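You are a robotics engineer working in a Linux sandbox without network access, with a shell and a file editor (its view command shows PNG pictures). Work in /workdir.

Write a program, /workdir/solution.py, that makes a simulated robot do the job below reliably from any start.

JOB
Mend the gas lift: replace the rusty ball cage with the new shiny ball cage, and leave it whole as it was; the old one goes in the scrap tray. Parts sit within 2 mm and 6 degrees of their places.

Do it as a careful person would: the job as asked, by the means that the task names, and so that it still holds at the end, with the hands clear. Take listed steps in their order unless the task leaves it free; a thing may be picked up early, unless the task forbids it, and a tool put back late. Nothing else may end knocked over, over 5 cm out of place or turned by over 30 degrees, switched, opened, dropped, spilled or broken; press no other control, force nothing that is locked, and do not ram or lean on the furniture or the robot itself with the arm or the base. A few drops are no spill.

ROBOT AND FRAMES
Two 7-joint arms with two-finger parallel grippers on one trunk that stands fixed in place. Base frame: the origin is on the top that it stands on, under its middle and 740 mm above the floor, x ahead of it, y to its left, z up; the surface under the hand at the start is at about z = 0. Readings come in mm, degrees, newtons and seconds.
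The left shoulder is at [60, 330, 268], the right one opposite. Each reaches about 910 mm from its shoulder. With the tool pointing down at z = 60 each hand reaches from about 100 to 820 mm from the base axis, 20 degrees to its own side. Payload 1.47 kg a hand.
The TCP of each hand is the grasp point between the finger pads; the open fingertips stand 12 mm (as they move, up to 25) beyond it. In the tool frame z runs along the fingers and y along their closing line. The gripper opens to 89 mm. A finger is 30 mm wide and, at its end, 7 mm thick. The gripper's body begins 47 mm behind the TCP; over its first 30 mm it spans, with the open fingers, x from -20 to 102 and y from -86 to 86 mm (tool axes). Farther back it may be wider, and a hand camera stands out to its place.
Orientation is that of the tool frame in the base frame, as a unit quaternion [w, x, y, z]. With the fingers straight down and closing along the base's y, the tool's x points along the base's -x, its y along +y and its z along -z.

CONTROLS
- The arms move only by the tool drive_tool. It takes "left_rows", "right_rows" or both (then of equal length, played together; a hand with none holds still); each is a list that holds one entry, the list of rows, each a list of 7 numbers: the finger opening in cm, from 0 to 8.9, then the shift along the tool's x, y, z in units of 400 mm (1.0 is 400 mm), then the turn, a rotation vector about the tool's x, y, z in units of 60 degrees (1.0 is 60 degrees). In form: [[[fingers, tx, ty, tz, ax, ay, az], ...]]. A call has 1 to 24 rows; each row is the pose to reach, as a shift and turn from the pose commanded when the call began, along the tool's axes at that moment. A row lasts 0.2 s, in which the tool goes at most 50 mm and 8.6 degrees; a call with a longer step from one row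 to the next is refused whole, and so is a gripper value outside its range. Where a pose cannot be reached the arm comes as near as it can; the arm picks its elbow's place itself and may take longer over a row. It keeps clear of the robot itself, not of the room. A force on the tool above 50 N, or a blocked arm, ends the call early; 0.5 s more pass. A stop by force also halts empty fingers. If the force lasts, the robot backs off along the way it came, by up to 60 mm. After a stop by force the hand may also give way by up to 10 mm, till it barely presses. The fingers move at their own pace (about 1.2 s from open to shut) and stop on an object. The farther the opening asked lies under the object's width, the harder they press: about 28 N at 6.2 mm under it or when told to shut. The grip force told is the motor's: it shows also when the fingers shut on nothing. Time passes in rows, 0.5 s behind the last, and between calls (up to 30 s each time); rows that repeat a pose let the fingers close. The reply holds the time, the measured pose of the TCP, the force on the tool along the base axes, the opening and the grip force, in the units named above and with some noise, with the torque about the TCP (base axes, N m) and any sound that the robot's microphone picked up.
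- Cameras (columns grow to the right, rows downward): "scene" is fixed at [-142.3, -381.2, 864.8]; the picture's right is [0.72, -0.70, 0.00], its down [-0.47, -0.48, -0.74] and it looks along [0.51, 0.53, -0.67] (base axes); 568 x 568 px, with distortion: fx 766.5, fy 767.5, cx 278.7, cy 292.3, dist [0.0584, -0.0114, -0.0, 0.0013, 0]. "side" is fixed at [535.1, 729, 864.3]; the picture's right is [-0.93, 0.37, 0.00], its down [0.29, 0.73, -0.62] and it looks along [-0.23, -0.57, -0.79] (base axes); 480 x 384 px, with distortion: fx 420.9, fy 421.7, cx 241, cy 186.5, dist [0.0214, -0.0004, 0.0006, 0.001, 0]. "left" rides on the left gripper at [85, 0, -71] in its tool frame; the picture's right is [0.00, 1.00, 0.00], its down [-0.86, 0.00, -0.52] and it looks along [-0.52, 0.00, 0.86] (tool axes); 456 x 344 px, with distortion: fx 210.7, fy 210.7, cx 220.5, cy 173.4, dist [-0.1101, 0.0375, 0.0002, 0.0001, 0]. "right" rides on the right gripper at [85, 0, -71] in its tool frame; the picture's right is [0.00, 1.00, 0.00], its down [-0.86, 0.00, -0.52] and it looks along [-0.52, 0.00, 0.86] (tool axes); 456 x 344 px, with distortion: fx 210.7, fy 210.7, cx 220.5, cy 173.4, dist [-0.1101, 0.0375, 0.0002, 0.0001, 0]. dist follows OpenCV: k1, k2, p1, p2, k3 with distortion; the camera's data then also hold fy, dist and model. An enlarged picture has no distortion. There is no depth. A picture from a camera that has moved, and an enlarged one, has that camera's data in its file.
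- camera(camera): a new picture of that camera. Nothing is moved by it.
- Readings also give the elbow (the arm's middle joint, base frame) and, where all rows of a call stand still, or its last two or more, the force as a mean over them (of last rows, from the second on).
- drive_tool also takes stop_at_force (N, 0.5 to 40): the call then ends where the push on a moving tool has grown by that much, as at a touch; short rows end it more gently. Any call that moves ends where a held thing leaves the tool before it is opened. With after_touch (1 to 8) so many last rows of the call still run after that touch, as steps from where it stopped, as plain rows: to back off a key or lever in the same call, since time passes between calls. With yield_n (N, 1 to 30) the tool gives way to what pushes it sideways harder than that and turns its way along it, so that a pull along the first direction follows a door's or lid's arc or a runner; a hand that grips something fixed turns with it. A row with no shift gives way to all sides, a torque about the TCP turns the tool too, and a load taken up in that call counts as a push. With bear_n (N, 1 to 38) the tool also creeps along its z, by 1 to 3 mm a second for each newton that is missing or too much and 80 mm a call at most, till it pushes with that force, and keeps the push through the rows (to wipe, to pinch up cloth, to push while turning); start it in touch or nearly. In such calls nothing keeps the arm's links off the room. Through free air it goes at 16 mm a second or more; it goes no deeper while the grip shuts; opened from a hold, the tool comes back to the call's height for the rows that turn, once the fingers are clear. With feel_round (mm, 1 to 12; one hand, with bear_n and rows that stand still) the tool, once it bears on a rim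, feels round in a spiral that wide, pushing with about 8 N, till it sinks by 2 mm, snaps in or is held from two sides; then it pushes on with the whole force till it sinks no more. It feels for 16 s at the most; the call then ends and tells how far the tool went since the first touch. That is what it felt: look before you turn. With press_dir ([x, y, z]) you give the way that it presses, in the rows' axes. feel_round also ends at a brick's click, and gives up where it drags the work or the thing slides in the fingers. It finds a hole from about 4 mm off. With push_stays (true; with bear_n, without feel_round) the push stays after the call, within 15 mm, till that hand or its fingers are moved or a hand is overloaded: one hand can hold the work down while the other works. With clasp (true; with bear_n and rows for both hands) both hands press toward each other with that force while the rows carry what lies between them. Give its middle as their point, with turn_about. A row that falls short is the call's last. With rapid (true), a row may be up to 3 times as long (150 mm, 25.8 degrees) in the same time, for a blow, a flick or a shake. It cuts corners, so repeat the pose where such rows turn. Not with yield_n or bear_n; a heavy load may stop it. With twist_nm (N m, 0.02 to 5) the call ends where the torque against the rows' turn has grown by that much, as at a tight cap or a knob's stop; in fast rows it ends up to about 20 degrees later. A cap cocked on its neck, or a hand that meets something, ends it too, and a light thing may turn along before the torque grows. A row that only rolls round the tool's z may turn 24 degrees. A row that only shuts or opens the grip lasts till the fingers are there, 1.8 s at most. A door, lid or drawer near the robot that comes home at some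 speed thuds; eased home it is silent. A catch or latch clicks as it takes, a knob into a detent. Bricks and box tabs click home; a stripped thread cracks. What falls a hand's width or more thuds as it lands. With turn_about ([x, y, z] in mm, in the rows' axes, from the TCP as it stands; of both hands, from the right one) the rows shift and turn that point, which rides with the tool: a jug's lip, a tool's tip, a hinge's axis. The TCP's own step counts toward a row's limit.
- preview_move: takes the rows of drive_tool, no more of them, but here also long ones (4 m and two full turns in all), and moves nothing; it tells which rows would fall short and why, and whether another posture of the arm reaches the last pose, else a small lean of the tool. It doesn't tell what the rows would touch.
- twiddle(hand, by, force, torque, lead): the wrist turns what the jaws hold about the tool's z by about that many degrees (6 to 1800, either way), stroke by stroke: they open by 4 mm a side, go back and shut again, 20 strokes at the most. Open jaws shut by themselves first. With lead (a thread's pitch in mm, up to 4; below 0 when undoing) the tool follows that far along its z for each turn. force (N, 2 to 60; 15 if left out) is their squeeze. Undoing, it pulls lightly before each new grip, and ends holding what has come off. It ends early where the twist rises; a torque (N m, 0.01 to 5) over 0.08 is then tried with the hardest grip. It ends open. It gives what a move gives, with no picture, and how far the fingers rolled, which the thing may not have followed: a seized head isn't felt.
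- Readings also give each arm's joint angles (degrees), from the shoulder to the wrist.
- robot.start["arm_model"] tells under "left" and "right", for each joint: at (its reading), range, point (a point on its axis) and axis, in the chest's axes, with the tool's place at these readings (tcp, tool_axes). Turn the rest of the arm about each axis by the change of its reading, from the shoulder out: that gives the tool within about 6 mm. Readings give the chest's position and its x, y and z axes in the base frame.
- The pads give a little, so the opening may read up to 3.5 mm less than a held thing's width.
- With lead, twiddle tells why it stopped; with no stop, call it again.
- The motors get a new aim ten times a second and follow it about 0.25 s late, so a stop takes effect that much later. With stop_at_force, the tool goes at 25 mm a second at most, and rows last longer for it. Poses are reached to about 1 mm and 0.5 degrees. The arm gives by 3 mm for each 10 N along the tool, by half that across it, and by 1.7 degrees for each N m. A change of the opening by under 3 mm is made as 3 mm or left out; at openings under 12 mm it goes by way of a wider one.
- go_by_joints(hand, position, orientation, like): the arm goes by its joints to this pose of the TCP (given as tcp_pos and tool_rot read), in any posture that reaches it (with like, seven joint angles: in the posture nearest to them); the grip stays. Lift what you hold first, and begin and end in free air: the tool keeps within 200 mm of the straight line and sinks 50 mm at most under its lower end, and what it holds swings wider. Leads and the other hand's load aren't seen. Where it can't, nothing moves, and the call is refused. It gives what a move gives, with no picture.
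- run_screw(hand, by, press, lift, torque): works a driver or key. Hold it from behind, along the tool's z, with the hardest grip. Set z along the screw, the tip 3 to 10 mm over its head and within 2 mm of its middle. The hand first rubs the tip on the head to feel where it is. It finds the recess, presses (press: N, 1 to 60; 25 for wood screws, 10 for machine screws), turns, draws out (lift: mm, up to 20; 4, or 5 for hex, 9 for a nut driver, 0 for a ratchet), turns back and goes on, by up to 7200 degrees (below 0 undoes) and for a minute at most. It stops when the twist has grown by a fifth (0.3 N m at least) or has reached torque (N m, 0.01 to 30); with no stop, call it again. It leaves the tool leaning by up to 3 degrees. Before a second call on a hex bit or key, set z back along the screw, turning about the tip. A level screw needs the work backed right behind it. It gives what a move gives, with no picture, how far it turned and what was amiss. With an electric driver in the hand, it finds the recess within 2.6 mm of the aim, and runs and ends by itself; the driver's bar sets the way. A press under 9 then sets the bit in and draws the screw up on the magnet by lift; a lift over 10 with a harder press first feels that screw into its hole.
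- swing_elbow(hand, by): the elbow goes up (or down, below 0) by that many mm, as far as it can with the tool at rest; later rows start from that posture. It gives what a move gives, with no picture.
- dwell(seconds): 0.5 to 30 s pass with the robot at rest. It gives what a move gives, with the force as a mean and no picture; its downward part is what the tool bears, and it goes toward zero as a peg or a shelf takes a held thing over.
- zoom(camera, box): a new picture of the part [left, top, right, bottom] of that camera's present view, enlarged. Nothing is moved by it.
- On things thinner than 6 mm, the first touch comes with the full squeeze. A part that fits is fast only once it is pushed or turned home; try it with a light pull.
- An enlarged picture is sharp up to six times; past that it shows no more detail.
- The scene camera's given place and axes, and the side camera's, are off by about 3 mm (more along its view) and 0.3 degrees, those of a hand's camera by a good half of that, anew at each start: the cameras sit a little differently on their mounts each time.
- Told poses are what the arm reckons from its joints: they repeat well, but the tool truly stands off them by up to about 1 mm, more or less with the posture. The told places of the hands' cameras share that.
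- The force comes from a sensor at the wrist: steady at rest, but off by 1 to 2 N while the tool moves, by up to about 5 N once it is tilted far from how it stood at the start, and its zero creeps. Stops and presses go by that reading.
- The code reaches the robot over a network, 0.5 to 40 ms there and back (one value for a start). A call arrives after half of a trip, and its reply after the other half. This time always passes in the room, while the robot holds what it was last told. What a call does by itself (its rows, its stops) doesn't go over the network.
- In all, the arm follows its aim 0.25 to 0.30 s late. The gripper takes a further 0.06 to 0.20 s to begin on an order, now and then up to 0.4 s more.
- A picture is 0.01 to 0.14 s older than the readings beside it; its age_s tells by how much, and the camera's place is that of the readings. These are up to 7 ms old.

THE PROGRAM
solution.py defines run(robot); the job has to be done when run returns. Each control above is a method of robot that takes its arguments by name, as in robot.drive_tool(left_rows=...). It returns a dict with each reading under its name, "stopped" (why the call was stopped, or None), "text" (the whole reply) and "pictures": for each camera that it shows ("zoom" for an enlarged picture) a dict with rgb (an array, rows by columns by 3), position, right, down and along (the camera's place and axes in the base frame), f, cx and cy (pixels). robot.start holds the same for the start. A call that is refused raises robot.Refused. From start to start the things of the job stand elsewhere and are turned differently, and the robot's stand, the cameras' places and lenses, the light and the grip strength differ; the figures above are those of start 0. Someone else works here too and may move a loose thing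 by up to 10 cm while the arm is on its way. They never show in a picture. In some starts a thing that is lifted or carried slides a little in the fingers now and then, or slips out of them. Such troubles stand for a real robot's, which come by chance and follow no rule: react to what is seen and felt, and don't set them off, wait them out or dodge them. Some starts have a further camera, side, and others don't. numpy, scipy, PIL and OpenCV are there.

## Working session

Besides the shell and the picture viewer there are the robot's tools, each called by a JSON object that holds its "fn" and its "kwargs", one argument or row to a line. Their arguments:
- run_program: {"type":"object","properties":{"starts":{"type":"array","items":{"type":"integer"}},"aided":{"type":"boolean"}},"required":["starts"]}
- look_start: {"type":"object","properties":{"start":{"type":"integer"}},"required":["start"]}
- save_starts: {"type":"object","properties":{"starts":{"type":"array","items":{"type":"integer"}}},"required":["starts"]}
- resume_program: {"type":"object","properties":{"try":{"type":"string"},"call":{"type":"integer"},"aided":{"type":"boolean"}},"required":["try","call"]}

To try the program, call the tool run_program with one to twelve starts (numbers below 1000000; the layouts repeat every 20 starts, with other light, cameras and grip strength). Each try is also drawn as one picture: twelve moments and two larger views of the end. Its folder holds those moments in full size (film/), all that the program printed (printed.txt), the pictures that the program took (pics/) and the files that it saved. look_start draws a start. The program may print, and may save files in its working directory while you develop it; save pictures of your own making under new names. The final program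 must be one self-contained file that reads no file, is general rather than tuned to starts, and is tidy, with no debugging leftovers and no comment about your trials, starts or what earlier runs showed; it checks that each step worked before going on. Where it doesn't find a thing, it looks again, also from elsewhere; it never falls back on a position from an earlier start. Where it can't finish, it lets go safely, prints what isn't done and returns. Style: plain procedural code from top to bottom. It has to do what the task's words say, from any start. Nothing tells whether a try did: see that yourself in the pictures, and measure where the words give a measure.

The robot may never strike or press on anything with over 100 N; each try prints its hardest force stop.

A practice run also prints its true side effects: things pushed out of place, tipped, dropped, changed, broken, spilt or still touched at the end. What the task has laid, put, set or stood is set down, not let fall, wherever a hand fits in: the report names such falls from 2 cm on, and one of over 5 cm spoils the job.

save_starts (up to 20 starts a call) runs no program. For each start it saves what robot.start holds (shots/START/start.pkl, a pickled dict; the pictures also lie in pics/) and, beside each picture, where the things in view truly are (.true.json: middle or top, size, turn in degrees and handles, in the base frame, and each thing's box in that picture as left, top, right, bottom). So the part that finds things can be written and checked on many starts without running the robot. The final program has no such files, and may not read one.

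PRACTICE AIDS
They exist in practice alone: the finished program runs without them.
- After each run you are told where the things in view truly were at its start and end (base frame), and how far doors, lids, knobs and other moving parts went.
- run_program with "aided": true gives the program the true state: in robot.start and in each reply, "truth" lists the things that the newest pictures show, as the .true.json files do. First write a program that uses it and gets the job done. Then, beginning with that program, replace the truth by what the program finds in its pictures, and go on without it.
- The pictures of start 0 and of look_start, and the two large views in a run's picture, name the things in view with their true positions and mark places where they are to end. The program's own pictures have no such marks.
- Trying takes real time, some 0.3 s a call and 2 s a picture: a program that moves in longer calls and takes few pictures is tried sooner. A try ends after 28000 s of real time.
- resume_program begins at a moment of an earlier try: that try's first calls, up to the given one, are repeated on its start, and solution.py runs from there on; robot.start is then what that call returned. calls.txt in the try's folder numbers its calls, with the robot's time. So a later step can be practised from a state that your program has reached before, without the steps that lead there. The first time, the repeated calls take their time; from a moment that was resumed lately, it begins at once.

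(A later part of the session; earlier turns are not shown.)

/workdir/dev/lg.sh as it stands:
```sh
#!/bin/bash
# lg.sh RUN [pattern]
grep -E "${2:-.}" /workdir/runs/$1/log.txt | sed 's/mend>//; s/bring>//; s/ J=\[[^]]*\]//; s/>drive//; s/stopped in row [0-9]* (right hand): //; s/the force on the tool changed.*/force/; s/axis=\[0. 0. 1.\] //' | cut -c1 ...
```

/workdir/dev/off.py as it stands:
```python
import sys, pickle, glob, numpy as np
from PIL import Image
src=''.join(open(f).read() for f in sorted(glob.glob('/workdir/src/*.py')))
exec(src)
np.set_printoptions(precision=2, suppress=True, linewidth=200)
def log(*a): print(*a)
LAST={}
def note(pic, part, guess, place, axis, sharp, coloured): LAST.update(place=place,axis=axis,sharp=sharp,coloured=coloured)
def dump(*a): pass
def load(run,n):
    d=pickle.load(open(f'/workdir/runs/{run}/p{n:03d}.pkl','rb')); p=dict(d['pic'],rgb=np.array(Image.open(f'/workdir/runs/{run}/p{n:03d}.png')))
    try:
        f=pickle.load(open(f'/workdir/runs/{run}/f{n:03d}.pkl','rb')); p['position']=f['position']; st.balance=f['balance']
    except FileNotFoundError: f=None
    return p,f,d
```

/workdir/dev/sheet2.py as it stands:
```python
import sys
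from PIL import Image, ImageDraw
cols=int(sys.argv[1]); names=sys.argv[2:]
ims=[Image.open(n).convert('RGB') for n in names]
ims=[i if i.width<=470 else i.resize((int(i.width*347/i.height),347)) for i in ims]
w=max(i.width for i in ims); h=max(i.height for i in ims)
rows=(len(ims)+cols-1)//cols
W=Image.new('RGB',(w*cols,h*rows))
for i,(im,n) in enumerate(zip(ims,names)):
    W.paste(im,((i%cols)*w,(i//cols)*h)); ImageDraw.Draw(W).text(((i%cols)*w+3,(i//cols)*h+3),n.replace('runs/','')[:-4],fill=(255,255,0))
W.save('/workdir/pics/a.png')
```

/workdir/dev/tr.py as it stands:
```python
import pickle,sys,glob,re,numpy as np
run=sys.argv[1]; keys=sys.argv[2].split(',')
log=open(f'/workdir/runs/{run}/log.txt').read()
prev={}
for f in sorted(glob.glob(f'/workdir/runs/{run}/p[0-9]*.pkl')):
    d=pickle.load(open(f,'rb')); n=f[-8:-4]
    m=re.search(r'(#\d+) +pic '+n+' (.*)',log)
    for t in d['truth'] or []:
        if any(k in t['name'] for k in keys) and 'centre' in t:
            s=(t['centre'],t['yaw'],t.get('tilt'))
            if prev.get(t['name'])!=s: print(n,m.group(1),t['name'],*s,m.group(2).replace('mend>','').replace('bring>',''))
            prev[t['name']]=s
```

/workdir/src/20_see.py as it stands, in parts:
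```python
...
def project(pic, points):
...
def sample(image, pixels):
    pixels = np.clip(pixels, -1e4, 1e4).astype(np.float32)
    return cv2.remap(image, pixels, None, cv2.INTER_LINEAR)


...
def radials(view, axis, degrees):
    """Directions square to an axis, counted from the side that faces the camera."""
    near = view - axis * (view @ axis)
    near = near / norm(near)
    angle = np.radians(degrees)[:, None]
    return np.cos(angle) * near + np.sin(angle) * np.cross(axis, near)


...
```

```bash
cd /workdir; dev/lg.sh 031_start76 '.' 200 | awk '/INJECT drop/{f=1} f' | grep -v preview | head -90;  python dev/tr.py 031_start76 'lift tube' | tail -8
```

```text
INJECT drop tube [408.7  48.  168.7]
#215 [229.0] attempt>mount>thread>fly>drive r p=[409.1, 48.2, 169.2] ypr=[-7.5  0.   0.1] F=[0.0, 0.1, 0.0] g=57.6/0.1 >> heard: thud
#216 [230.8] attempt>mount>thread>fly>drive r p=[409.0, 48.1, 169.0] ypr=[-7.5  0.   0.1] F=[0.0, -0.1, 0.0] g=0.0/22.9
AGAIN the tube slipped out of the fingers
#217 [232.0] attempt>let_go>set_fingers>drive r p=[409.1, 48.1, 169.0] ypr=[-7.5  0.   0.1] F=[0.0, 0.0, -0.1] g=9.9/0.0
#218 [233.3] attempt>let_go>move_z>drive r p=[409.0, 48.8, 209.5] ypr=[-7.5  0.   0.1] F=[0.2, 0.1, -0.2] g=9.9/0.1
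#220 [235.9] attempt>mount>locate>search>surveys>survey>fly>drive r p=[298.8, -100.3, 370.2] ypr=[ 0.2 24.7  0.2] F=[0.1, 0.5, 0.3] g=89.0/0.1
#221   pic p042 attempt>mount>locate>search>surveys>survey
#222   pic p043 attempt>mount>locate>search>sightings
   FIT p043 tube guess=[366.   174.   124.54] got=[346.28 178.15 122.28] sharp=0.42 col=0.14
   FIT p043 tube guess=[428.5  174.    24.54] got=[340.93 207.26  39.82] axis=[-0.  1.  0.] sharp=0.41 col=0.37
#223   pic p044 attempt>mount>locate>search>sightings
   FIT p044 tube guess=[476.    80.   124.54] got=[456.93  79.87 156.4 ] sharp=0.37 col=0.99
   FIT p044 tube guess=[538.5   80.    24.54] got=[474.21 152.45  23.75] axis=[-0.32  0.95  0.  ] sharp=0.38 col=1.00
#224   pic p045 attempt>mount>locate>search>sightings
   FIT p045 tube guess=[334.   252.   124.54] got=[322.68 235.52 127.63] sharp=0.30 col=0.00
   FIT p045 tube guess=[396.5  252.    24.54] got=[262.79 303.99  20.93] axis=[-0.91  0.41  0.  ] sharp=0.25 col=0.00
#225   pic p046 attempt>mount>locate>search>sightings
   FIT p046 tube guess=[456.   212.   124.54] got=[439.95 158.1  155.61] sharp=0.20 col=0.02
   FIT p046 tube guess=[518.5  212.    24.54] got=[372.35 218.08  24.26] axis=[-0.99 -0.13  0.  ] sharp=0.37 col=0.00
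   mouth tube 483.5 439.0 1.1 seen 0.38
#226   pic p047 attempt>mount>locate>search>sightings
   FIT p047 tube guess=[ 196.   -318.    124.54] got=[ 174.51 -299.25  152.16] sharp=0.12 col=0.31
   FIT p047 tube guess=[ 258.5  -318.     24.54] got=[ 256.14 -345.78   26.16] axis=[ 0.99 -0.1   0.  ] sharp=0.18 col=0.00
   mouth tube 365.0 365.0 1.0 seen 0.06
#228 [248.9] attempt>mount>locate>search>surveys>survey>fly>drive r p=[298.7, 129.9, 369.6] ypr=[ 0.1 24.8  0. ] F=[0.3, 0.3, 0.9] g=89.0/0.0
#229   pic p048 attempt>mount>locate>search>surveys>survey
#230   pic p049 attempt>mount>locate>search>sightings
   FIT p049 tube guess=[488.   138.   124.54] got=[494.82 152.11 109.95] sharp=0.25 col=0.02
   FIT p049 tube guess=[550.5  138.    24.54] got=[486.62 188.84  24.1 ] axis=[0.15 0.99 0.  ] sharp=0.88 col=0.64
   mouth tube 157.5 177.0 0.89 seen 0.07
#232 [253.6] attempt>mount>locate>search>inspect>hover>fly>drive r p=[476.3, 126.4, 217.2] ypr=[36.  -0.1  0.1] F=[0.1, 0.1, 0.5] g=65.9/0.0
#233 [254.6] attempt>mount>locate>search>inspect>hover>fly>drive r p=[476.4, 126.5, 201.1] ypr=[35.9 -0.1  0.1] F=[0.1, 0.1, 0.5] g=65.9/0.0
#234   pic p050 attempt>mount>locate>search>inspect>hover
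   FIT p050 tube guess=[477.   127.09 124.12] got=[481.61 133.65 108.6 ] sharp=0.23 col=0.57
   FIT p050 tube guess=[539.5  127.09  24.12] got=[468.5   67.19  24.09] axis=[-0.13 -0.99  0.  ] sharp=0.85 col=0.59
   mouth tube 236.0 277.0 0.85 seen 0.24
#236 [256.7] attempt>mount>locate>search>inspect>hover>fly>drive r p=[476.8, 128.4, 171.6] ypr=[37.1 -0.1  0.1] F=[0.1, 0.1, 0.3] g=65.9/0.0
#237   pic p051 attempt>mount>locate>search>inspect>hover
   FIT p051 tube guess=[476.84 129.13 124.15] got=[480.95 135.26 124.21] sharp=0.19 col=0.20
   FIT p051 tube guess=[539.34 129.13  24.15] got=[466.34  67.97  23.99] axis=[-0.16 -0.99  0.  ] sharp=0.82 col=0.59
   mouth tube 246.5 246.5 1.0 seen 0.27
#239 [259.1] attempt>mount>take>take>grip>drag_clear>fly>drive r p=[475.6, 128.7, 108.4] ypr=[-7.8 -0.2 -0.2] F=[0.3, 0.2, 0.1] g=0.0/19.6
#240 [261.3] attempt>mount>take>take>grip>drag_clear>lower>move_z>drive r p=[475.8, 129.0, 77.1] ypr=[-7.8 -0.2 -0.2] F=[0.3, 0.2, 0.4] g=0.0/20.1
#241 [263.2] attempt>mount>take>take>grip>drag_clear>lower>move_z>drive r p=[476.4, 129.1, 73.2] ypr=[-7.8 -0.2 -0.2] F=[0.3, 0.6, 1.1] g=0.0/21.6 STOP force
#242 [264.2] attempt>mount>take>take>grip>drag_clear>move_z>drive r p=[476.4, 129.1, 73.2] ypr=[-7.8 -0.2 -0.2] F=[-0.2, -0.4, 2.9] g=0.0/21.6
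#243 [266.2] attempt>mount>take>take>grip>drag_clear>drive r p=[446.4, 134.3, 74.2] ypr=[-7.8 -0.5 -0.2] F=[-0.2, -1.8, 4.6] g=0.0/21.9
#244 [267.4] attempt>mount>take>take>grip>drag_clear>move_z>drive r p=[446.4, 134.7, 102.6] ypr=[-7.7 -0.2  0.1] F=[0.0, 0.2, 0.1] g=0.0/19.7
AGAIN the tube lay in a tight place
#245 [268.5] attempt>let_go>set_fingers>drive r p=[446.4, 134.7, 102.5] ypr=[-7.7 -0.2  0.1] F=[-0.1, 0.4, 0.3] g=9.9/0.1
#246 [269.9] attempt>let_go>move_z>drive r p=[446.6, 134.1, 142.7] ypr=[-7.7 -0.2  0.2] F=[-0.2, 0.2, 0.2] g=9.9/0.1
#248 [271.5] attempt>mount>locate>inspect>hover>fly>drive r p=[446.8, 134.8, 154.0] ypr=[-7.7 -0.2  0.1] F=[0.2, 0.2, 0.2] g=65.9/0.1
#249 [273.5] attempt>mount>locate>inspect>hover>fly>drive r p=[447.0, 134.5, 171.6] ypr=[36.1 -0.1  0.2] F=[0.1, 0.3, 0.2] g=65.9/0.0
#250   pic p052 attempt>mount>locate>inspect>hover
   FIT p052 tube guess=[447.04 135.25 124.  ] got=[442.64 129.76 122.65] sharp=0.10 col=0.49
   FIT p052 tube guess=[509.54 135.25  24.  ] got=[434.78  72.91  24.47] axis=[-0.17 -0.99  0.  ] sharp=0.92 col=0.25
   mouth tube 206.0 217.5 0.95 seen 0.26
#252 [275.1] attempt>mount>locate>inspect>hover>fly>drive r p=[446.8, 134.5, 201.9] ypr=[36.  -0.1  0.2] F=[0.1, 0.2, 0.2] g=65.9/0.1
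#253   pic p053 attempt>mount>locate>inspect>hover
   FIT p053 tube guess=[447.04 135.25 124.  ] got=[445.87 122.8  118.12] sharp=0.22 col=0.36
   FIT p053 tube guess=[509.54 135.25  24.  ] got=[440.87  72.51  23.94] axis=[-0.1  -0.99  0.  ] sharp=0.81 col=0.26
   mouth tube 166.5 288.0 0.58 seen 0.22
#255 [279.0] attempt>mount>locate>search>surveys>survey>fly>drive r p=[301.1, -102.5, 369.9] ypr=[ 0.5 25.1  0.5] F=[0.0, 0.7, 0.5] g=89.0/0.0
#256   pic p054 attempt>mount>locate>search>surveys>survey
#257   pic p055 attempt>mount>locate>search>sightings
   FIT p055 tube guess=[438.   166.   124.54] got=[452.59 176.34 125.71] sharp=0.30 col=0.02
   FIT p055 tube guess=[500.5  166.    24.54] got=[354.82 193.19  38.29] axis=[-0.97  0.22  0.  ] sharp=0.48 col=0.06
   mouth tube 355.5 346.5 1.03 seen 0.17
#258   pic p056 attempt>mount>locate>search>sightings
   FIT p056 tube guess=[360.   172.   124.54] got=[343.17 160.59 125.51] sharp=0.35 col=0.23
   FIT p056 tube guess=[422.5  172.    24.54] got=[338.63 201.26  52.5 ] axis=[0.22 0.98 0.  ] sharp=0.39 col=0.43
#259   pic p057 attempt>mount>locate>search>sightings
   FIT p057 tube guess=[ 204.   -322.    124.54] got=[ 183.89 -285.23  150.87] sharp=0.08 col=0.27
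   FIT p057 tube guess=[ 266.5  -322.     24.54] got=[ 132.23 -327.47   23.4 ] axis=[-0.95  0.32  0.  ] sharp=0.21 col=0.00
   mouth tube 170.5 233.0 0.73 seen 0.04
#260   pic p058 attempt>mount>locate>search>sightings
   FIT p058 tube guess=[454.    80.   124.54] got=[451.97  83.01 150.67] sharp=0.27 col=0.99
   FIT p058 tube guess=[516.5   80.    24.54] got=[456.82 144.95  21.81] axis=[-0.42  0.91  0.  ] sharp=0.40 col=0.99
   mouth tube 308.0 538.5 0.57 seen 0.15
#261   pic p059 attempt>mount>locate>search>sightings
   FIT p059 tube guess=[334.   254.   124.54] got=[321.81 236.59 126.82] sharp=0.26 col=0.00
   FIT p059 tube guess=[396.5  254.    24.54] got=[346.62 219.24  24.17] axis=[-0. -1.  0.] sharp=0.32 col=0.29
   mouth tube 429.0 415.5 1.03 seen 0.65
#263 [292.6] attempt>mount>locate>search>surveys>survey>fly>drive r p=[299.9, 127.9, 369.9] ypr=[ 0.5 25.2  0.4] F=[-0.2, 0.8, 0.4] g=89.0/0.1
#264   pic p060 attempt>mount>locate>search>surveys>survey
#265   pic p061 attempt>mount>locate>search>sightings
   FIT p061 tube guess=[450.   106.   124.54] got=[424.41  97.71 120.23] sharp=0.39 col=0.45
   FIT p061 tube guess=[512.5  106.    24.54] got=[455.86 194.35  22.17] axis=[0.16 0.99 0.  ] sharp=0.97 col=0.32
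   mouth tube 174.5 182.0 0.96 seen 0.08
#266   pic p062 attempt>mount>locate>search>sightings
p001 #5 lift tube [325.0, 150.0, 107.0] -90.0 0 attempt>prepare>explore>survey
p016 #73 lift tube [326.0, 150.0, 274.0] -86.0 0 attempt>take>take>check_hold
p017 #79 lift tube [408.0, 50.0, 87.0] -86.0 0 attempt>park>set_down>check_hold
p018 #87 lift tube [407.0, 49.0, 63.0] -86.0 0 attempt>lies_at>inspect>hover
p041 #213 lift tube [408.0, 48.0, 87.0] -86.0 0 attempt>mount>take>take>check_hold
p042 #221 lift tube [474.0, 129.0, 25.0] -9.0 90 attempt>mount>locate>search>surveys>survey
p052 #250 lift tube [443.0, 134.0, 25.0] -9.0 90 attempt>mount>locate>inspect>hover
```

```bash
cd /workdir; dev/lg.sh 031_start72 'FIT|mouth|AGAIN|hang|PUT|INJECT|take>grip>set_f|set_down>let_go>set' 170 | awk '/INJECT drop/{f=1} f' | head -75;  python dev/tr.py 031_start72 'lift tube' | tail -14; python dev/sheet2.py 4 runs/031_start76/{p048,p051,p052,p053}.png runs/031_start65/{p016,p017,p022,p023}.png
```

```text
INJECT drop tube [320.5 209.5 229.7]
AGAIN the tube slipped out of the fingers
   FIT p017 tube guess=[272.   236.   124.44] got=[275.38 239.33 122.52] sharp=0.14 col=0.00
   FIT p017 tube guess=[334.5  236.    24.44] got=[300.63 226.51  13.15] axis=[ 0.74 -0.68  0.  ] sharp=0.66 col=0.64
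   mouth tube 232.5 219.0 1.06 seen 0.42
   FIT p018 tube guess=[222.   296.   124.44] got=[227.87 270.72 124.84] sharp=0.08 col=0.00
   FIT p018 tube guess=[284.5  296.    24.44] got=[290.78 239.82  20.98] axis=[ 0.69 -0.72  0.  ] sharp=0.45 col=0.82
   mouth tube 319.5 192.0 1.66 seen 0.47
   FIT p019 tube guess=[436.   168.   124.44] got=[464.88 189.84 111.3 ] sharp=0.28 col=0.00
   FIT p019 tube guess=[498.5  168.    24.44] got=[446.97 134.57  35.99] axis=[ 0.58 -0.82  0.  ] sharp=0.36 col=0.16
   mouth tube 167.0 165.5 1.01 seen 0.26
   FIT p020 tube guess=[368.   128.   124.44] got=[355.88  97.58 157.86] sharp=0.25 col=0.22
   FIT p020 tube guess=[430.5  128.    24.44] got=[365.09  29.59  57.97] axis=[ 0.01 -1.    0.  ] sharp=0.38 col=0.56
   mouth tube 297.0 279.5 1.06 seen 0.41
   FIT p021 tube guess=[254.53 268.71 113.39] got=[265.79 261.03  85.82] sharp=0.46 col=0.64
   FIT p021 tube guess=[317.03 268.71  13.39] got=[214.55 314.94  23.55] axis=[-0.7   0.71  0.  ] sharp=0.93 col=1.00
   mouth tube 268.0 266.5 1.01 seen 0.34
   FIT p022 tube guess=[258.34 270.35 123.8 ] got=[264.34 268.55 120.32] sharp=0.30 col=0.23
   FIT p022 tube guess=[320.84 270.35  23.8 ] got=[214.19 315.15  23.69] axis=[-0.7   0.71  0.  ] sharp=0.94 col=1.00
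   mouth tube 239.5 238.5 1.0 seen 0.36
#96 [103.0] attempt>take>take>grip>set_fingers>drive r p=[258.1, 269.7, 171.9] ypr=[-45.6   0.3   0. ] F=[0.2, -0.1, -0.3] g=65.7/0.1
#100 [111.4] attempt>take>take>grip>set_fingers>drive r p=[233.7, 295.4, 32.2] ypr=[-45.6   0.4  -0. ] F=[0.5, 0.1, -0.2] g=49.6/27.0
   FIT p023 tube guess=[213.98 315.56  48.09] got=[214.25 315.14  48.39] axis=[-0.7   0.71  0.  ] sharp=0.76 col=0.96
   hang tube [27.71 -0.14  8.69] -> [27.22 -0.25  8.39] axis [ 1. -0. -0.]
AGAIN the tube has to be stood up first
   FIT p024 tube guess=[218.85 162.57  54.46] got=[218.   162.85  54.05] axis=[-0.01  1.    0.01] sharp=0.75 col=1.00
   hang tube [27.22 -0.25  8.39] -> [27.5 -1.1  8.8] axis [ 1.   -0.   -0.01]
#110 [121.2] attempt>park>set_down>lower>move_z>drive r p=[220.3, 135.4, 32.4] ypr=[-89.8  -0.5  -0.2] F=[0.1, 0.1, -3.3] g=49.6/27.6 STOP force
#111 [122.3] attempt>park>set_down>let_go>set_fingers>drive r p=[220.1, 135.5, 32.4] ypr=[-89.8  -0.5  -0.2] F=[-0.4, 0.2, -0.6] g=60.1/0.4
   FIT p025 tube guess=[220.   100.   124.44] got=[219.89 104.81 124.58] sharp=0.07 col=0.25
   FIT p025 tube guess=[282.5  100.    24.44] got=[214.17  38.05  23.4 ] axis=[ 0. -1.  0.] sharp=0.86 col=0.45
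   mouth tube 0.0 0.0 nan seen 0.05
   FIT p026 tube guess=[214.17 100.55 123.91] got=[216.73  98.75 124.66] sharp=0.23 col=0.23
   FIT p026 tube guess=[276.67 100.55  23.91] got=[212.74 163.61  22.83] axis=[0. 1. 0.] sharp=0.89 col=1.00
   mouth tube 313.0 312.0 1.0 seen 0.37
   PUT tube [220.   100.   124.44] [212.74 163.61  22.83]
   FIT p027 tube guess=[212.56 101.11 123.32] got=[216.43  98.95 123.55] sharp=0.20 col=0.23
   FIT p027 tube guess=[275.06 101.11  23.32] got=[213.11 163.74  22.95] axis=[0. 1. 0.] sharp=0.90 col=1.00
   mouth tube 303.0 298.5 1.02 seen 0.37
#123 [132.8] attempt>take>take>grip>set_fingers>drive r p=[212.9, 100.8, 171.0] ypr=[-90.5  -0.3  -0.2] F=[0.2, 0.0, -0.6] g=66.0/0.1
#127 [141.3] attempt>take>take>grip>set_fingers>drive r p=[213.3, 139.8, 30.3] ypr=[-90.2 -30.1  -0. ] F=[0.3, 0.1, -0.7] g=48.7/28.2
   FIT p028 tube guess=[213.21 164.45  47.08] got=[212.64 163.34  47.91] axis=[ 0.  1. -0.] sharp=0.88 col=1.00
   hang tube [24.4  -0.26 -5.64] -> [23.02 -0.83 -5.8 ] axis [ 0.87 -0.   -0.5 ]
AGAIN the tube has to be stood up first
   FIT p029 tube guess=[220.15 136.2  156.53] got=[219.91 136.68 156.39] axis=[-0.    0.09  1.  ] sharp=0.84 col=0.50
   hang tube [23.02 -0.83 -5.8 ] -> [23.19 -1.07 -5.32] axis [ 0.87 -0.   -0.5 ]
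#137 [152.6] attempt>park>set_down>lower>move_z>drive r p=[220.5, 127.1, 104.5] ypr=[-90.1  54.4   0.2] F=[-0.2, 0.6, -3.9] g=48.7/27.7 STOP force
#138 [153.8] attempt>park>set_down>let_go>set_fingers>drive r p=[220.5, 127.1, 104.5] ypr=[-90.1  54.4   0.2] F=[-0.3, 0.6, -1.1] g=58.9/0.1
   FIT p030 tube guess=[220.   130.   124.44] got=[222.23 123.57 123.98] sharp=0.92 col=1.00
   FIT p031 tube guess=[222.23 123.57 123.98] got=[221.78 123.83 123.79] sharp=0.99 col=1.00
   PUT tube [220.   130.   124.44] [221.78 123.83 123.79]
   FIT p032 tube guess=[221.78 123.83 123.79] got=[222.01 123.78 124.27] sharp=0.95 col=1.00
#151 [163.0] attempt>take>take>grip>set_fingers>drive r p=[221.9, 123.1, 183.4] ypr=[-7.6  0.   0.6] F=[0.1, -0.1, -0.6] g=58.9/0.1
#155 [170.0] attempt>take>take>grip>set_fingers>drive r p=[222.7, 123.3, 117.5] ypr=[-7.6  0.   0.3] F=[0.6, 0.1, -0.7] g=49.9/27.2
   FIT p033 tube guess=[221.11 123.78 147.67] got=[221.39 123.38 147.5 ] axis=[ 0. -0.  1.] sharp=0.83 col=1.00
   hang tube [ 0.75  0.43 -6.76] -> [ 0.42  0.06 -6.6 ] axis [-0.    0.01 -1.  ]
   FIT p034 tube guess=[280.05 189.88 154.4 ] got=[280.54 189.9  154.41] axis=[-0.  0.  1.] sharp=0.86 col=1.00
   hang tube [ 0.42  0.06 -6.6 ] -> [ 0.02 -0.21 -6.61] axis [ 0.    0.01 -1.  ]
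#165 [180.1] attempt>park>set_down>lower>move_z>drive r p=[279.9, 190.2, 117.4] ypr=[36.6  0.   0.3] F=[0.0, -0.1, -2.8] g=49.9/27.8 STOP force
#166 [181.2] attempt>park>set_down>let_go>set_fingers>drive r p=[279.9, 190.3, 117.4] ypr=[36.6  0.   0.3] F=[0.2, -0.1, -0.6] g=59.5/0.0
   FIT p035 tube guess=[280.   190.   124.44] got=[279.44 189.53 124.16] sharp=0.98 col=1.00
   PUT tube [280.   190.   124.44] [279.44 189.53 124.16]
   FIT p036 upper race guess=[375.7  100.9  165.24] got=[375.25  99.77 164.85] sharp=0.79 col=0.75
#174 [188.8] attempt>take>take>grip>set_fingers>drive r p=[375.6, 100.7, 225.7] ypr=[-7.5 -0.2  0.5] F=[0.0, 0.2, -0.7] g=35.6/0.1
#178 [194.1] attempt>take>take>grip>set_fingers>drive r p=[375.5, 99.9, 184.0] ypr=[-7.5 -0.2  0.5] F=[0.0, 0.0, 0.1] g=25.7/27.7
   FIT p037 rusty cage guess=[375.7  100.9  161.64] got=[375.84 100.44 161.33] sharp=0.77 col=0.78
   FIT p038 upper race guess=[374.85  99.17 216.15] got=[376.04  99.39 216.13] axis=[-0.01  0.    1.  ] sharp=0.87 col=0.97
   hang upper race [ 0.3  -0.32 19.15] -> [-0.85  0.05 19.17] axis [ 0.01  0.01 -1.  ]
   FIT p039 cap guess=[450.14  29.8   16.75] got=[450.03  30.05  16.86] sharp=0.95 col=1.00
   mouth cap 279.0 278.0 1.0 seen 0.87
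   PUT cap [450.14  29.8   16.75] [450.03  30.05  16.86]
   FIT p040 upper race guess=[450.84  30.09  52.93] got=[450.71  30.08  52.64] axis=[-0.01  0.    1.  ] sharp=0.91 col=0.98
   hang upper race [-0.85  0.05 19.17] -> [-0.72  0.03 19.46] axis [ 0.01  0.01 -1.  ]
#193 [208.7] attempt>park>set_down>lower>move_z>drive r p=[450.2, 30.7, 38.1] ypr=[-7.5 -0.2  0.4] F=[0.0, 0.0, -0.2] g=25.7/27.6 STOP force
#194 [209.7] attempt>park>set_down>let_go>set_fingers>drive r p=[450.2, 30.7, 38.0] ypr=[-7.5 -0.2  0.2] F=[-0.1, -0.1, -0.4] g=35.6/0.0
p015 #70 lift tube [375.0, 100.0, 277.0] -90.0 0 attempt>take>take>check_hold
p016 #82 lift tube [258.0, 270.0, 25.0] -136.0 90 attempt>locate>search>surveys>survey
p023 #102 lift tube [258.0, 271.0, 50.0] -136.0 90 attempt>take>take>check_hold
p024 #107 lift tube [219.0, 100.0, 56.0] 180.0 91 attempt>park>set_down>check_hold
p025 #115 lift tube [214.0, 100.0, 25.0] 180.0 90 attempt>lies_at>inspect>hover
p028 #129 lift tube [213.0, 101.0, 48.0] -180.0 90 attempt>take>take>check_hold
p029 #134 lift tube [221.0, 129.0, 95.0] -147.0 5 attempt>park>set_down>check_hold
p030 #143 lift tube [221.0, 124.0, 63.0] -146.0 0 attempt>lies_at>inspect>hover
p033 #157 lift tube [221.0, 123.0, 86.0] -146.0 0 attempt>take>take>check_hold
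p034 #162 lift tube [279.0, 189.0, 93.0] -102.0 0 attempt>park>set_down>check_hold
p035 #170 lift tube [279.0, 189.0, 63.0] -102.0 0 attempt>lies_at>inspect>hover
p066 #345 lift tube [278.0, 190.0, 87.0] -102.0 0 attempt>mount>take>take>check_hold
p067 #349 lift tube [373.0, 99.0, 274.0] -102.0 0 attempt>mount>thread>check_hold
p069 #360 lift tube [375.0, 100.0, 107.0] -102.0 0 attempt>mount>lies_at>inspect>hover
```

View /workdir/pics/a.png

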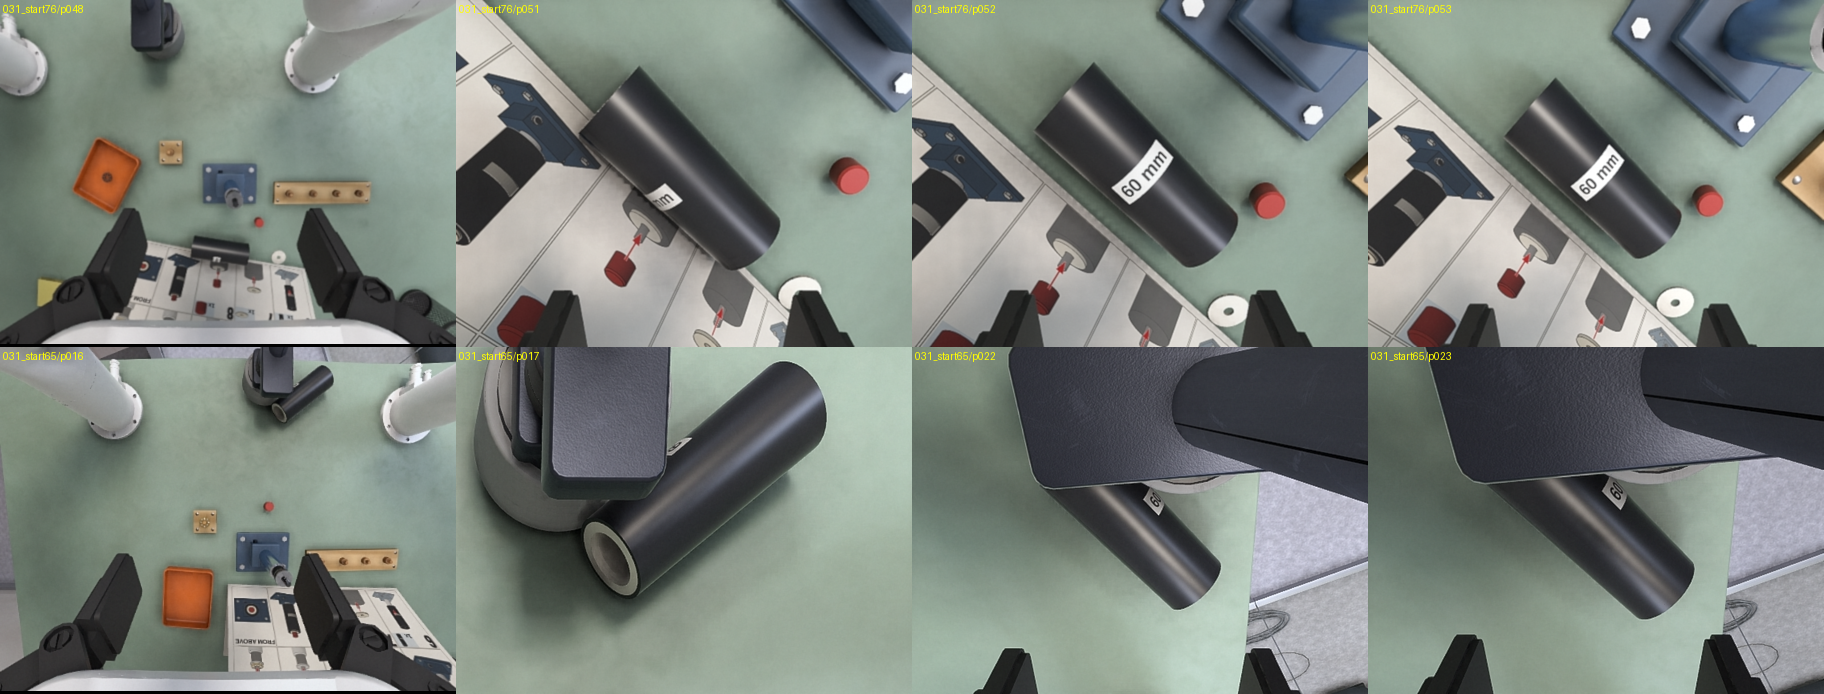

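```bash
cd /workdir; dev/lg.sh 031_start62 'FIT|mouth|AGAIN|hang|PUT|INJECT' 170 | awk '/INJECT drop/{f=1} f' | head -20; python - <<'EOF'
exec(open('/workdir/dev/off.py').read())
p,f,d=load('031_start65',17)
t=[t for t in d['truth'] if t['name']=='lift tube'][0]; print(t)
for mid in (np.array(t['centre']), np.array([33.39,75.62,21.82])):
    ax=np.array([0.65,-0.76,0]); view=p['position']-mid
    rs=np.arange(0,27,2.)
    rings=rs[:,None,None]*radials(view,ax,np.arange(0,360,10))
    print(np.c_[rs,np.median(sample(p['rgb'],project(p,mid+ax*62.5+rings)).sum(-1),1)].T)
EOF
ls runs/031_start62/p04[4-9].png runs/031_start62/p05[0-2].png; python dev/sheet2.py 4 runs/031_start62/p04[5-9].png runs/031_start62/p05[0-2].png
```

```text
INJECT drop tube [209.  160.1 224.5]
AGAIN the tube slipped out of the fingers
   FIT p048 tube guess=[212.   198.   124.64] got=[208.45 165.37 133.86] sharp=0.41 col=0.03
   FIT p048 tube guess=[274.5  198.    24.64] got=[293.78 235.42  26.36] axis=[0.95 0.32 0.  ] sharp=0.56 col=0.00
   mouth tube 292.5 290.5 1.01 seen 0.15
   FIT p049 tube guess=[252.   118.   124.64] got=[259.95 140.54 119.85] sharp=0.36 col=0.00
   FIT p049 tube guess=[314.5  118.    24.64] got=[272.79 147.19  54.35] axis=[-0.01  1.    0.  ] sharp=0.43 col=0.27
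   mouth tube 283.5 264.5 1.07 seen 0.41
   FIT p050 tube guess=[302.    58.   124.64] got=[286.71  69.49 115.47] sharp=0.58 col=0.33
   FIT p050 tube guess=[364.5   58.    24.64] got=[287.7  106.91  67.8 ] axis=[0. 1. 0.] sharp=0.51 col=0.95
   FIT p052 tube guess=[230.   160.   124.64] got=[208.95 161.12 122.89] sharp=0.86 col=0.48
   FIT p053 tube guess=[208.95 161.12 122.89] got=[209.89 160.8  124.41] sharp=1.00 col=1.00
   FIT p054 tube guess=[209.89 160.8  124.41] got=[210.17 160.53 124.52] sharp=1.00 col=1.00
   FIT p055 tube guess=[209.77 160.43 148.42] got=[209.91 160.53 148.58] axis=[ 0. -0.  1.] sharp=0.85 col=0.86
   hang tube [-0.39 -0.13 -7.62] -> [-0.52 -0.01 -7.78] axis [-0. -0. -1.]
   FIT p056 tube guess=[275.01  50.33 334.98] got=[274.89  50.31 334.7 ] axis=[ 0. -0.  1.] sharp=0.77 col=0.87
   hang tube [-0.52 -0.01 -7.78] -> [-0.4  -0.05 -7.5 ] axis [-0. -0. -1.]
   FIT p057 end washer guess=[274.89  50.31 337.7 ] got=[274.46  50.83 338.17] sharp=1.00 col=1.00
   FIT p058 tube guess=[275.45  50.14 169.44] got=[276.27  50.35 169.04] sharp=0.87 col=0.78
   PUT tube [275.45  50.14 169.44] [276.27  50.35 169.04]
{'name': 'lift tube', 'centre': [35.0, 74.0, 25.0], 'size': [50.0, 50.0, 125.0], 'yaw': -141.0, 'tilt': 90, 'foot_top_z': [-2.0, 52.0]}
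[[  0.    2.    4.    6.    8.   10.   12.   14.   16.   18.   20.   22.   24.   26. ]
 [166.  161.5 162.  164.  162.  163.  176.5 188.5 278.  276.  307.5 178.  121.5  87. ]]
[[  0.    2.    4.    6.    8.   10.   12.   14.   16.   18.   20.   22.   24.   26. ]
 [159.  157.  150.5 151.5 150.5 145.  164.  231.5 294.  309.5 272.  208.5 151.   75. ]]
runs/031_start62/p044.png
runs/031_start62/p045.png
runs/031_start62/p046.png
runs/031_start62/p047.png
runs/031_start62/p048.png
runs/031_start62/p049.png
runs/031_start62/p050.png
runs/031_start62/p051.png
runs/031_start62/p052.png
```

View /workdir/pics/a.png

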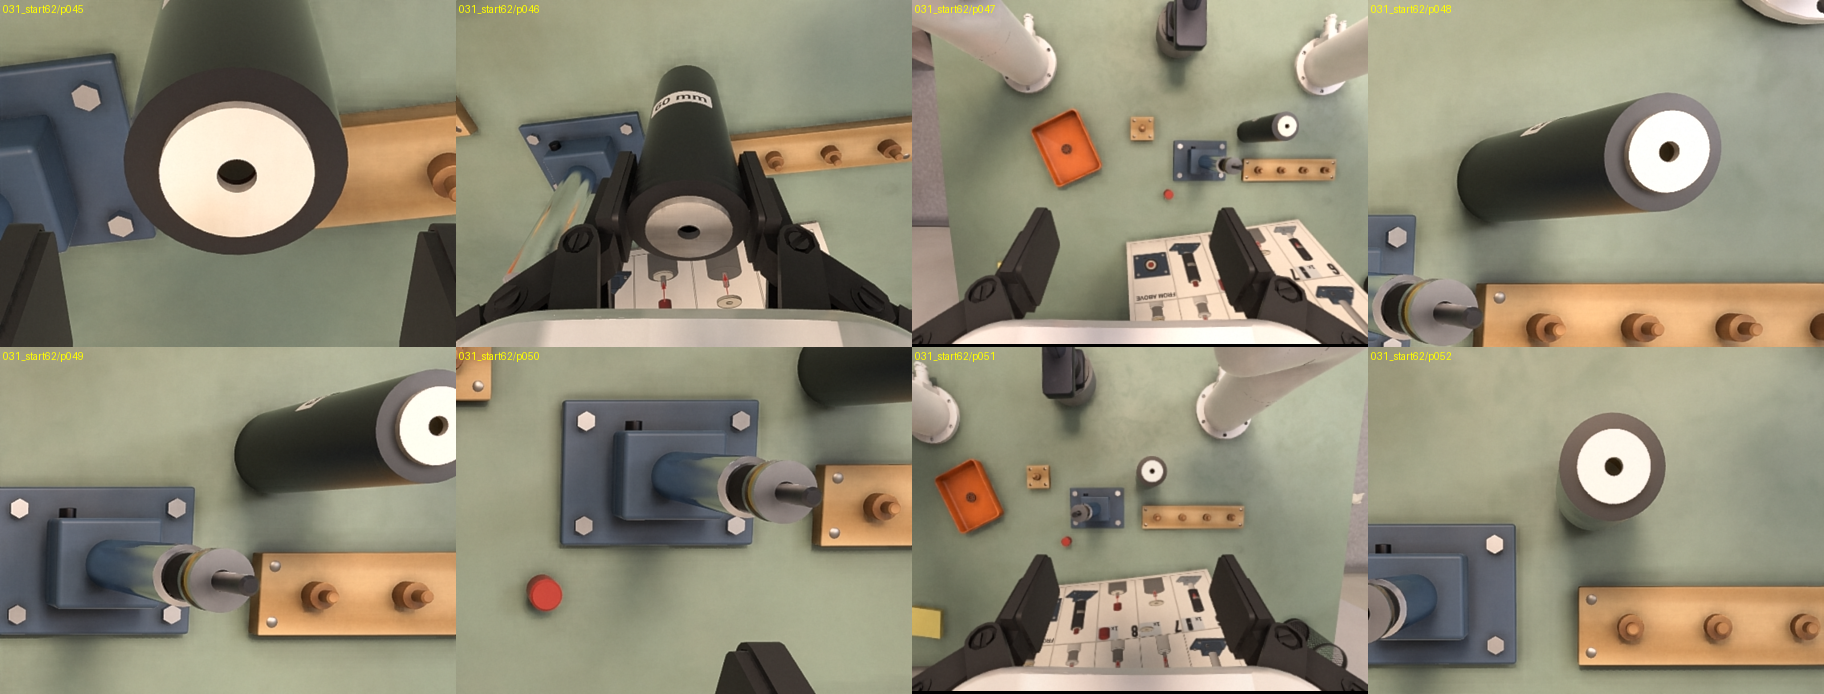

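```bash
cd /workdir; dev/lg.sh 031_start62 '.' 200 | awk '/FIT p056/{f=1} f' | head -34; python dev/tr.py 031_start62 'end washer' | tail -4; python dev/sheet2.py 4 runs/031_start62/{f056,f057,p058,p059,p060}.png
```

```text
   FIT p056 tube guess=[275.01  50.33 334.98] got=[274.89  50.31 334.7 ] axis=[ 0. -0.  1.] sharp=0.77 col=0.87
   hang tube [-0.52 -0.01 -7.78] -> [-0.4  -0.05 -7.5 ] axis [-0. -0. -1.]
#291   pic p057 attempt>mount>thread>check_tube
   FIT p057 end washer guess=[274.89  50.31 337.7 ] got=[274.46  50.83 338.17] sharp=1.00 col=1.00
   washer off [-0.43  0.52  0.47] spin 0.019518023226189563
#292 [314.1] attempt>mount>thread>drive r p=[273.7, 49.8, 309.0] ypr=[-7.5 -0.  -0.1] F=[-0.2, 0.2, -2.8] g=49.1/27.5
#293 [315.0] attempt>mount>thread>trim>drive r p=[275.5, 50.0, 309.1] ypr=[-7.5 -0.  -0.1] F=[-0.7, -0.1, -3.0] g=49.1/27.7
#294 [320.4] attempt>mount>thread>slide_on>lower>move_z>drive r p=[275.4, 49.7, 191.9] ypr=[-7.5 -0.  -0.1] F=[0.2, 0.1, -2.8] g=49.1/27.1
#295 [322.1] attempt>mount>thread>slide_on>lower>move_z>drive r p=[275.2, 49.5, 167.2] ypr=[-7.5 -0.  -0.1] F=[0.1, 0.1, -2.7] g=49.1/28.0
#296 [324.3] attempt>mount>thread>slide_on>lower>move_z>drive r p=[275.9, 50.4, 161.3] ypr=[-7.5 -0.  -0.1] F=[-0.8, -0.8, 1.1] g=49.1/27.6
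#297 [325.2] attempt>mount>thread>let_go>set_fingers>drive r p=[275.2, 49.9, 159.4] ypr=[-7.5 -0.  -0.1] F=[0.0, -0.2, 0.1] g=59.2/0.0
#298 [326.6] attempt>mount>thread>let_go>move_z>drive r p=[275.0, 49.5, 199.5] ypr=[-7.5  0.   0. ] F=[-0.2, -0.1, 0.0] g=59.2/0.1
#299 [327.6] attempt>mount>lies_at>inspect>hover>fly>drive r p=[274.7, 49.8, 229.4] ypr=[-7.5  0.   0. ] F=[0.0, -0.3, -0.1] g=59.2/0.0
#300   pic p058 attempt>mount>lies_at>inspect>hover
   FIT p058 tube guess=[275.45  50.14 169.44] got=[276.27  50.35 169.04] sharp=0.87 col=0.78
   PUT tube [275.45  50.14 169.44] [276.27  50.35 169.04]
#301 [328.8] attempt>mount>lies_at>inspect>hover>fly>drive r p=[274.8, 49.9, 232.6] ypr=[-7.5  0.   0. ] F=[-0.2, -0.4, 0.1] g=40.0/0.1
#302   pic p059 attempt>mount>lies_at>inspect>hover
   FIT p059 end washer guess=[275.45  50.14 172.44] got=[278.39  48.14 172.91] sharp=0.16 col=0.66
   PUT end washer [275.45  50.14 172.44] None
#303 [330.0] attempt>mount>locate>inspect>hover>fly>drive r p=[274.8, 49.9, 232.4] ypr=[-7.5 -0.  -0.1] F=[-0.2, -0.1, -0.1] g=40.0/0.0
#304   pic p060 attempt>mount>locate>inspect>hover
   FIT p060 end washer guess=[275.45  50.14 172.44] got=[277.8   48.1  174.05] sharp=0.16 col=0.63
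#305 [331.4] attempt>mount>locate>inspect>hover>fly>drive r p=[275.2, 50.2, 262.1] ypr=[-7.5  0.   0. ] F=[-0.1, 0.2, 0.0] g=40.0/0.2
#306   pic p061 attempt>mount>locate>inspect>hover
   FIT p061 end washer guess=[275.45  50.14 172.44] got=[276.27  56.59 176.61] sharp=0.40 col=0.67
#308 [333.9] attempt>mount>locate>search>surveys>survey>fly>drive r p=[299.2, -100.0, 370.2] ypr=[ 0.2 24.7  0.2] F=[-0.6, 0.0, -0.6] g=88.7/0.1
#309   pic p062 attempt>mount>locate>search>surveys>survey
#310   pic p063 attempt>mount>locate>search>sightings
   FIT p063 end washer guess=[292.   152.     2.64] got=[289.76 142.2   10.3 ] sharp=0.29 col=0.28
   FIT p063 end washer guess=[292.65 152.     9.49] got=[292.44 153.81  -6.7 ] axis=[ 0.46 -0.86  0.22] sharp=0.38 col=0.39
#311   pic p064 attempt>mount>locate>search>sightings
   FIT p064 end washer guess=[360.   -24.     2.64] got=[359.31 -19.92 -14.67] sharp=0.43 col=0.02
   FIT p064 end washer guess=[360.65 -24.     9.49] got=[355.97 -21.99  -6.75] axis=[0.52 0.05 0.85] sharp=0.47 col=0.00
p047 #262 end washer [209.0, 161.0, 127.0] -89.0 0 attempt>mount>locate>search>surveys>survey
p055 #286 end washer [209.0, 161.0, 151.0] -89.0 0 attempt>mount>take>take>check_hold
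p056 #290 end washer [274.0, 51.0, 337.0] -89.0 0 attempt>mount>thread>check_hold
p058 #300 end washer [273.0, 54.0, 186.0] -116.0 64 attempt>mount>lies_at>inspect>hover
```

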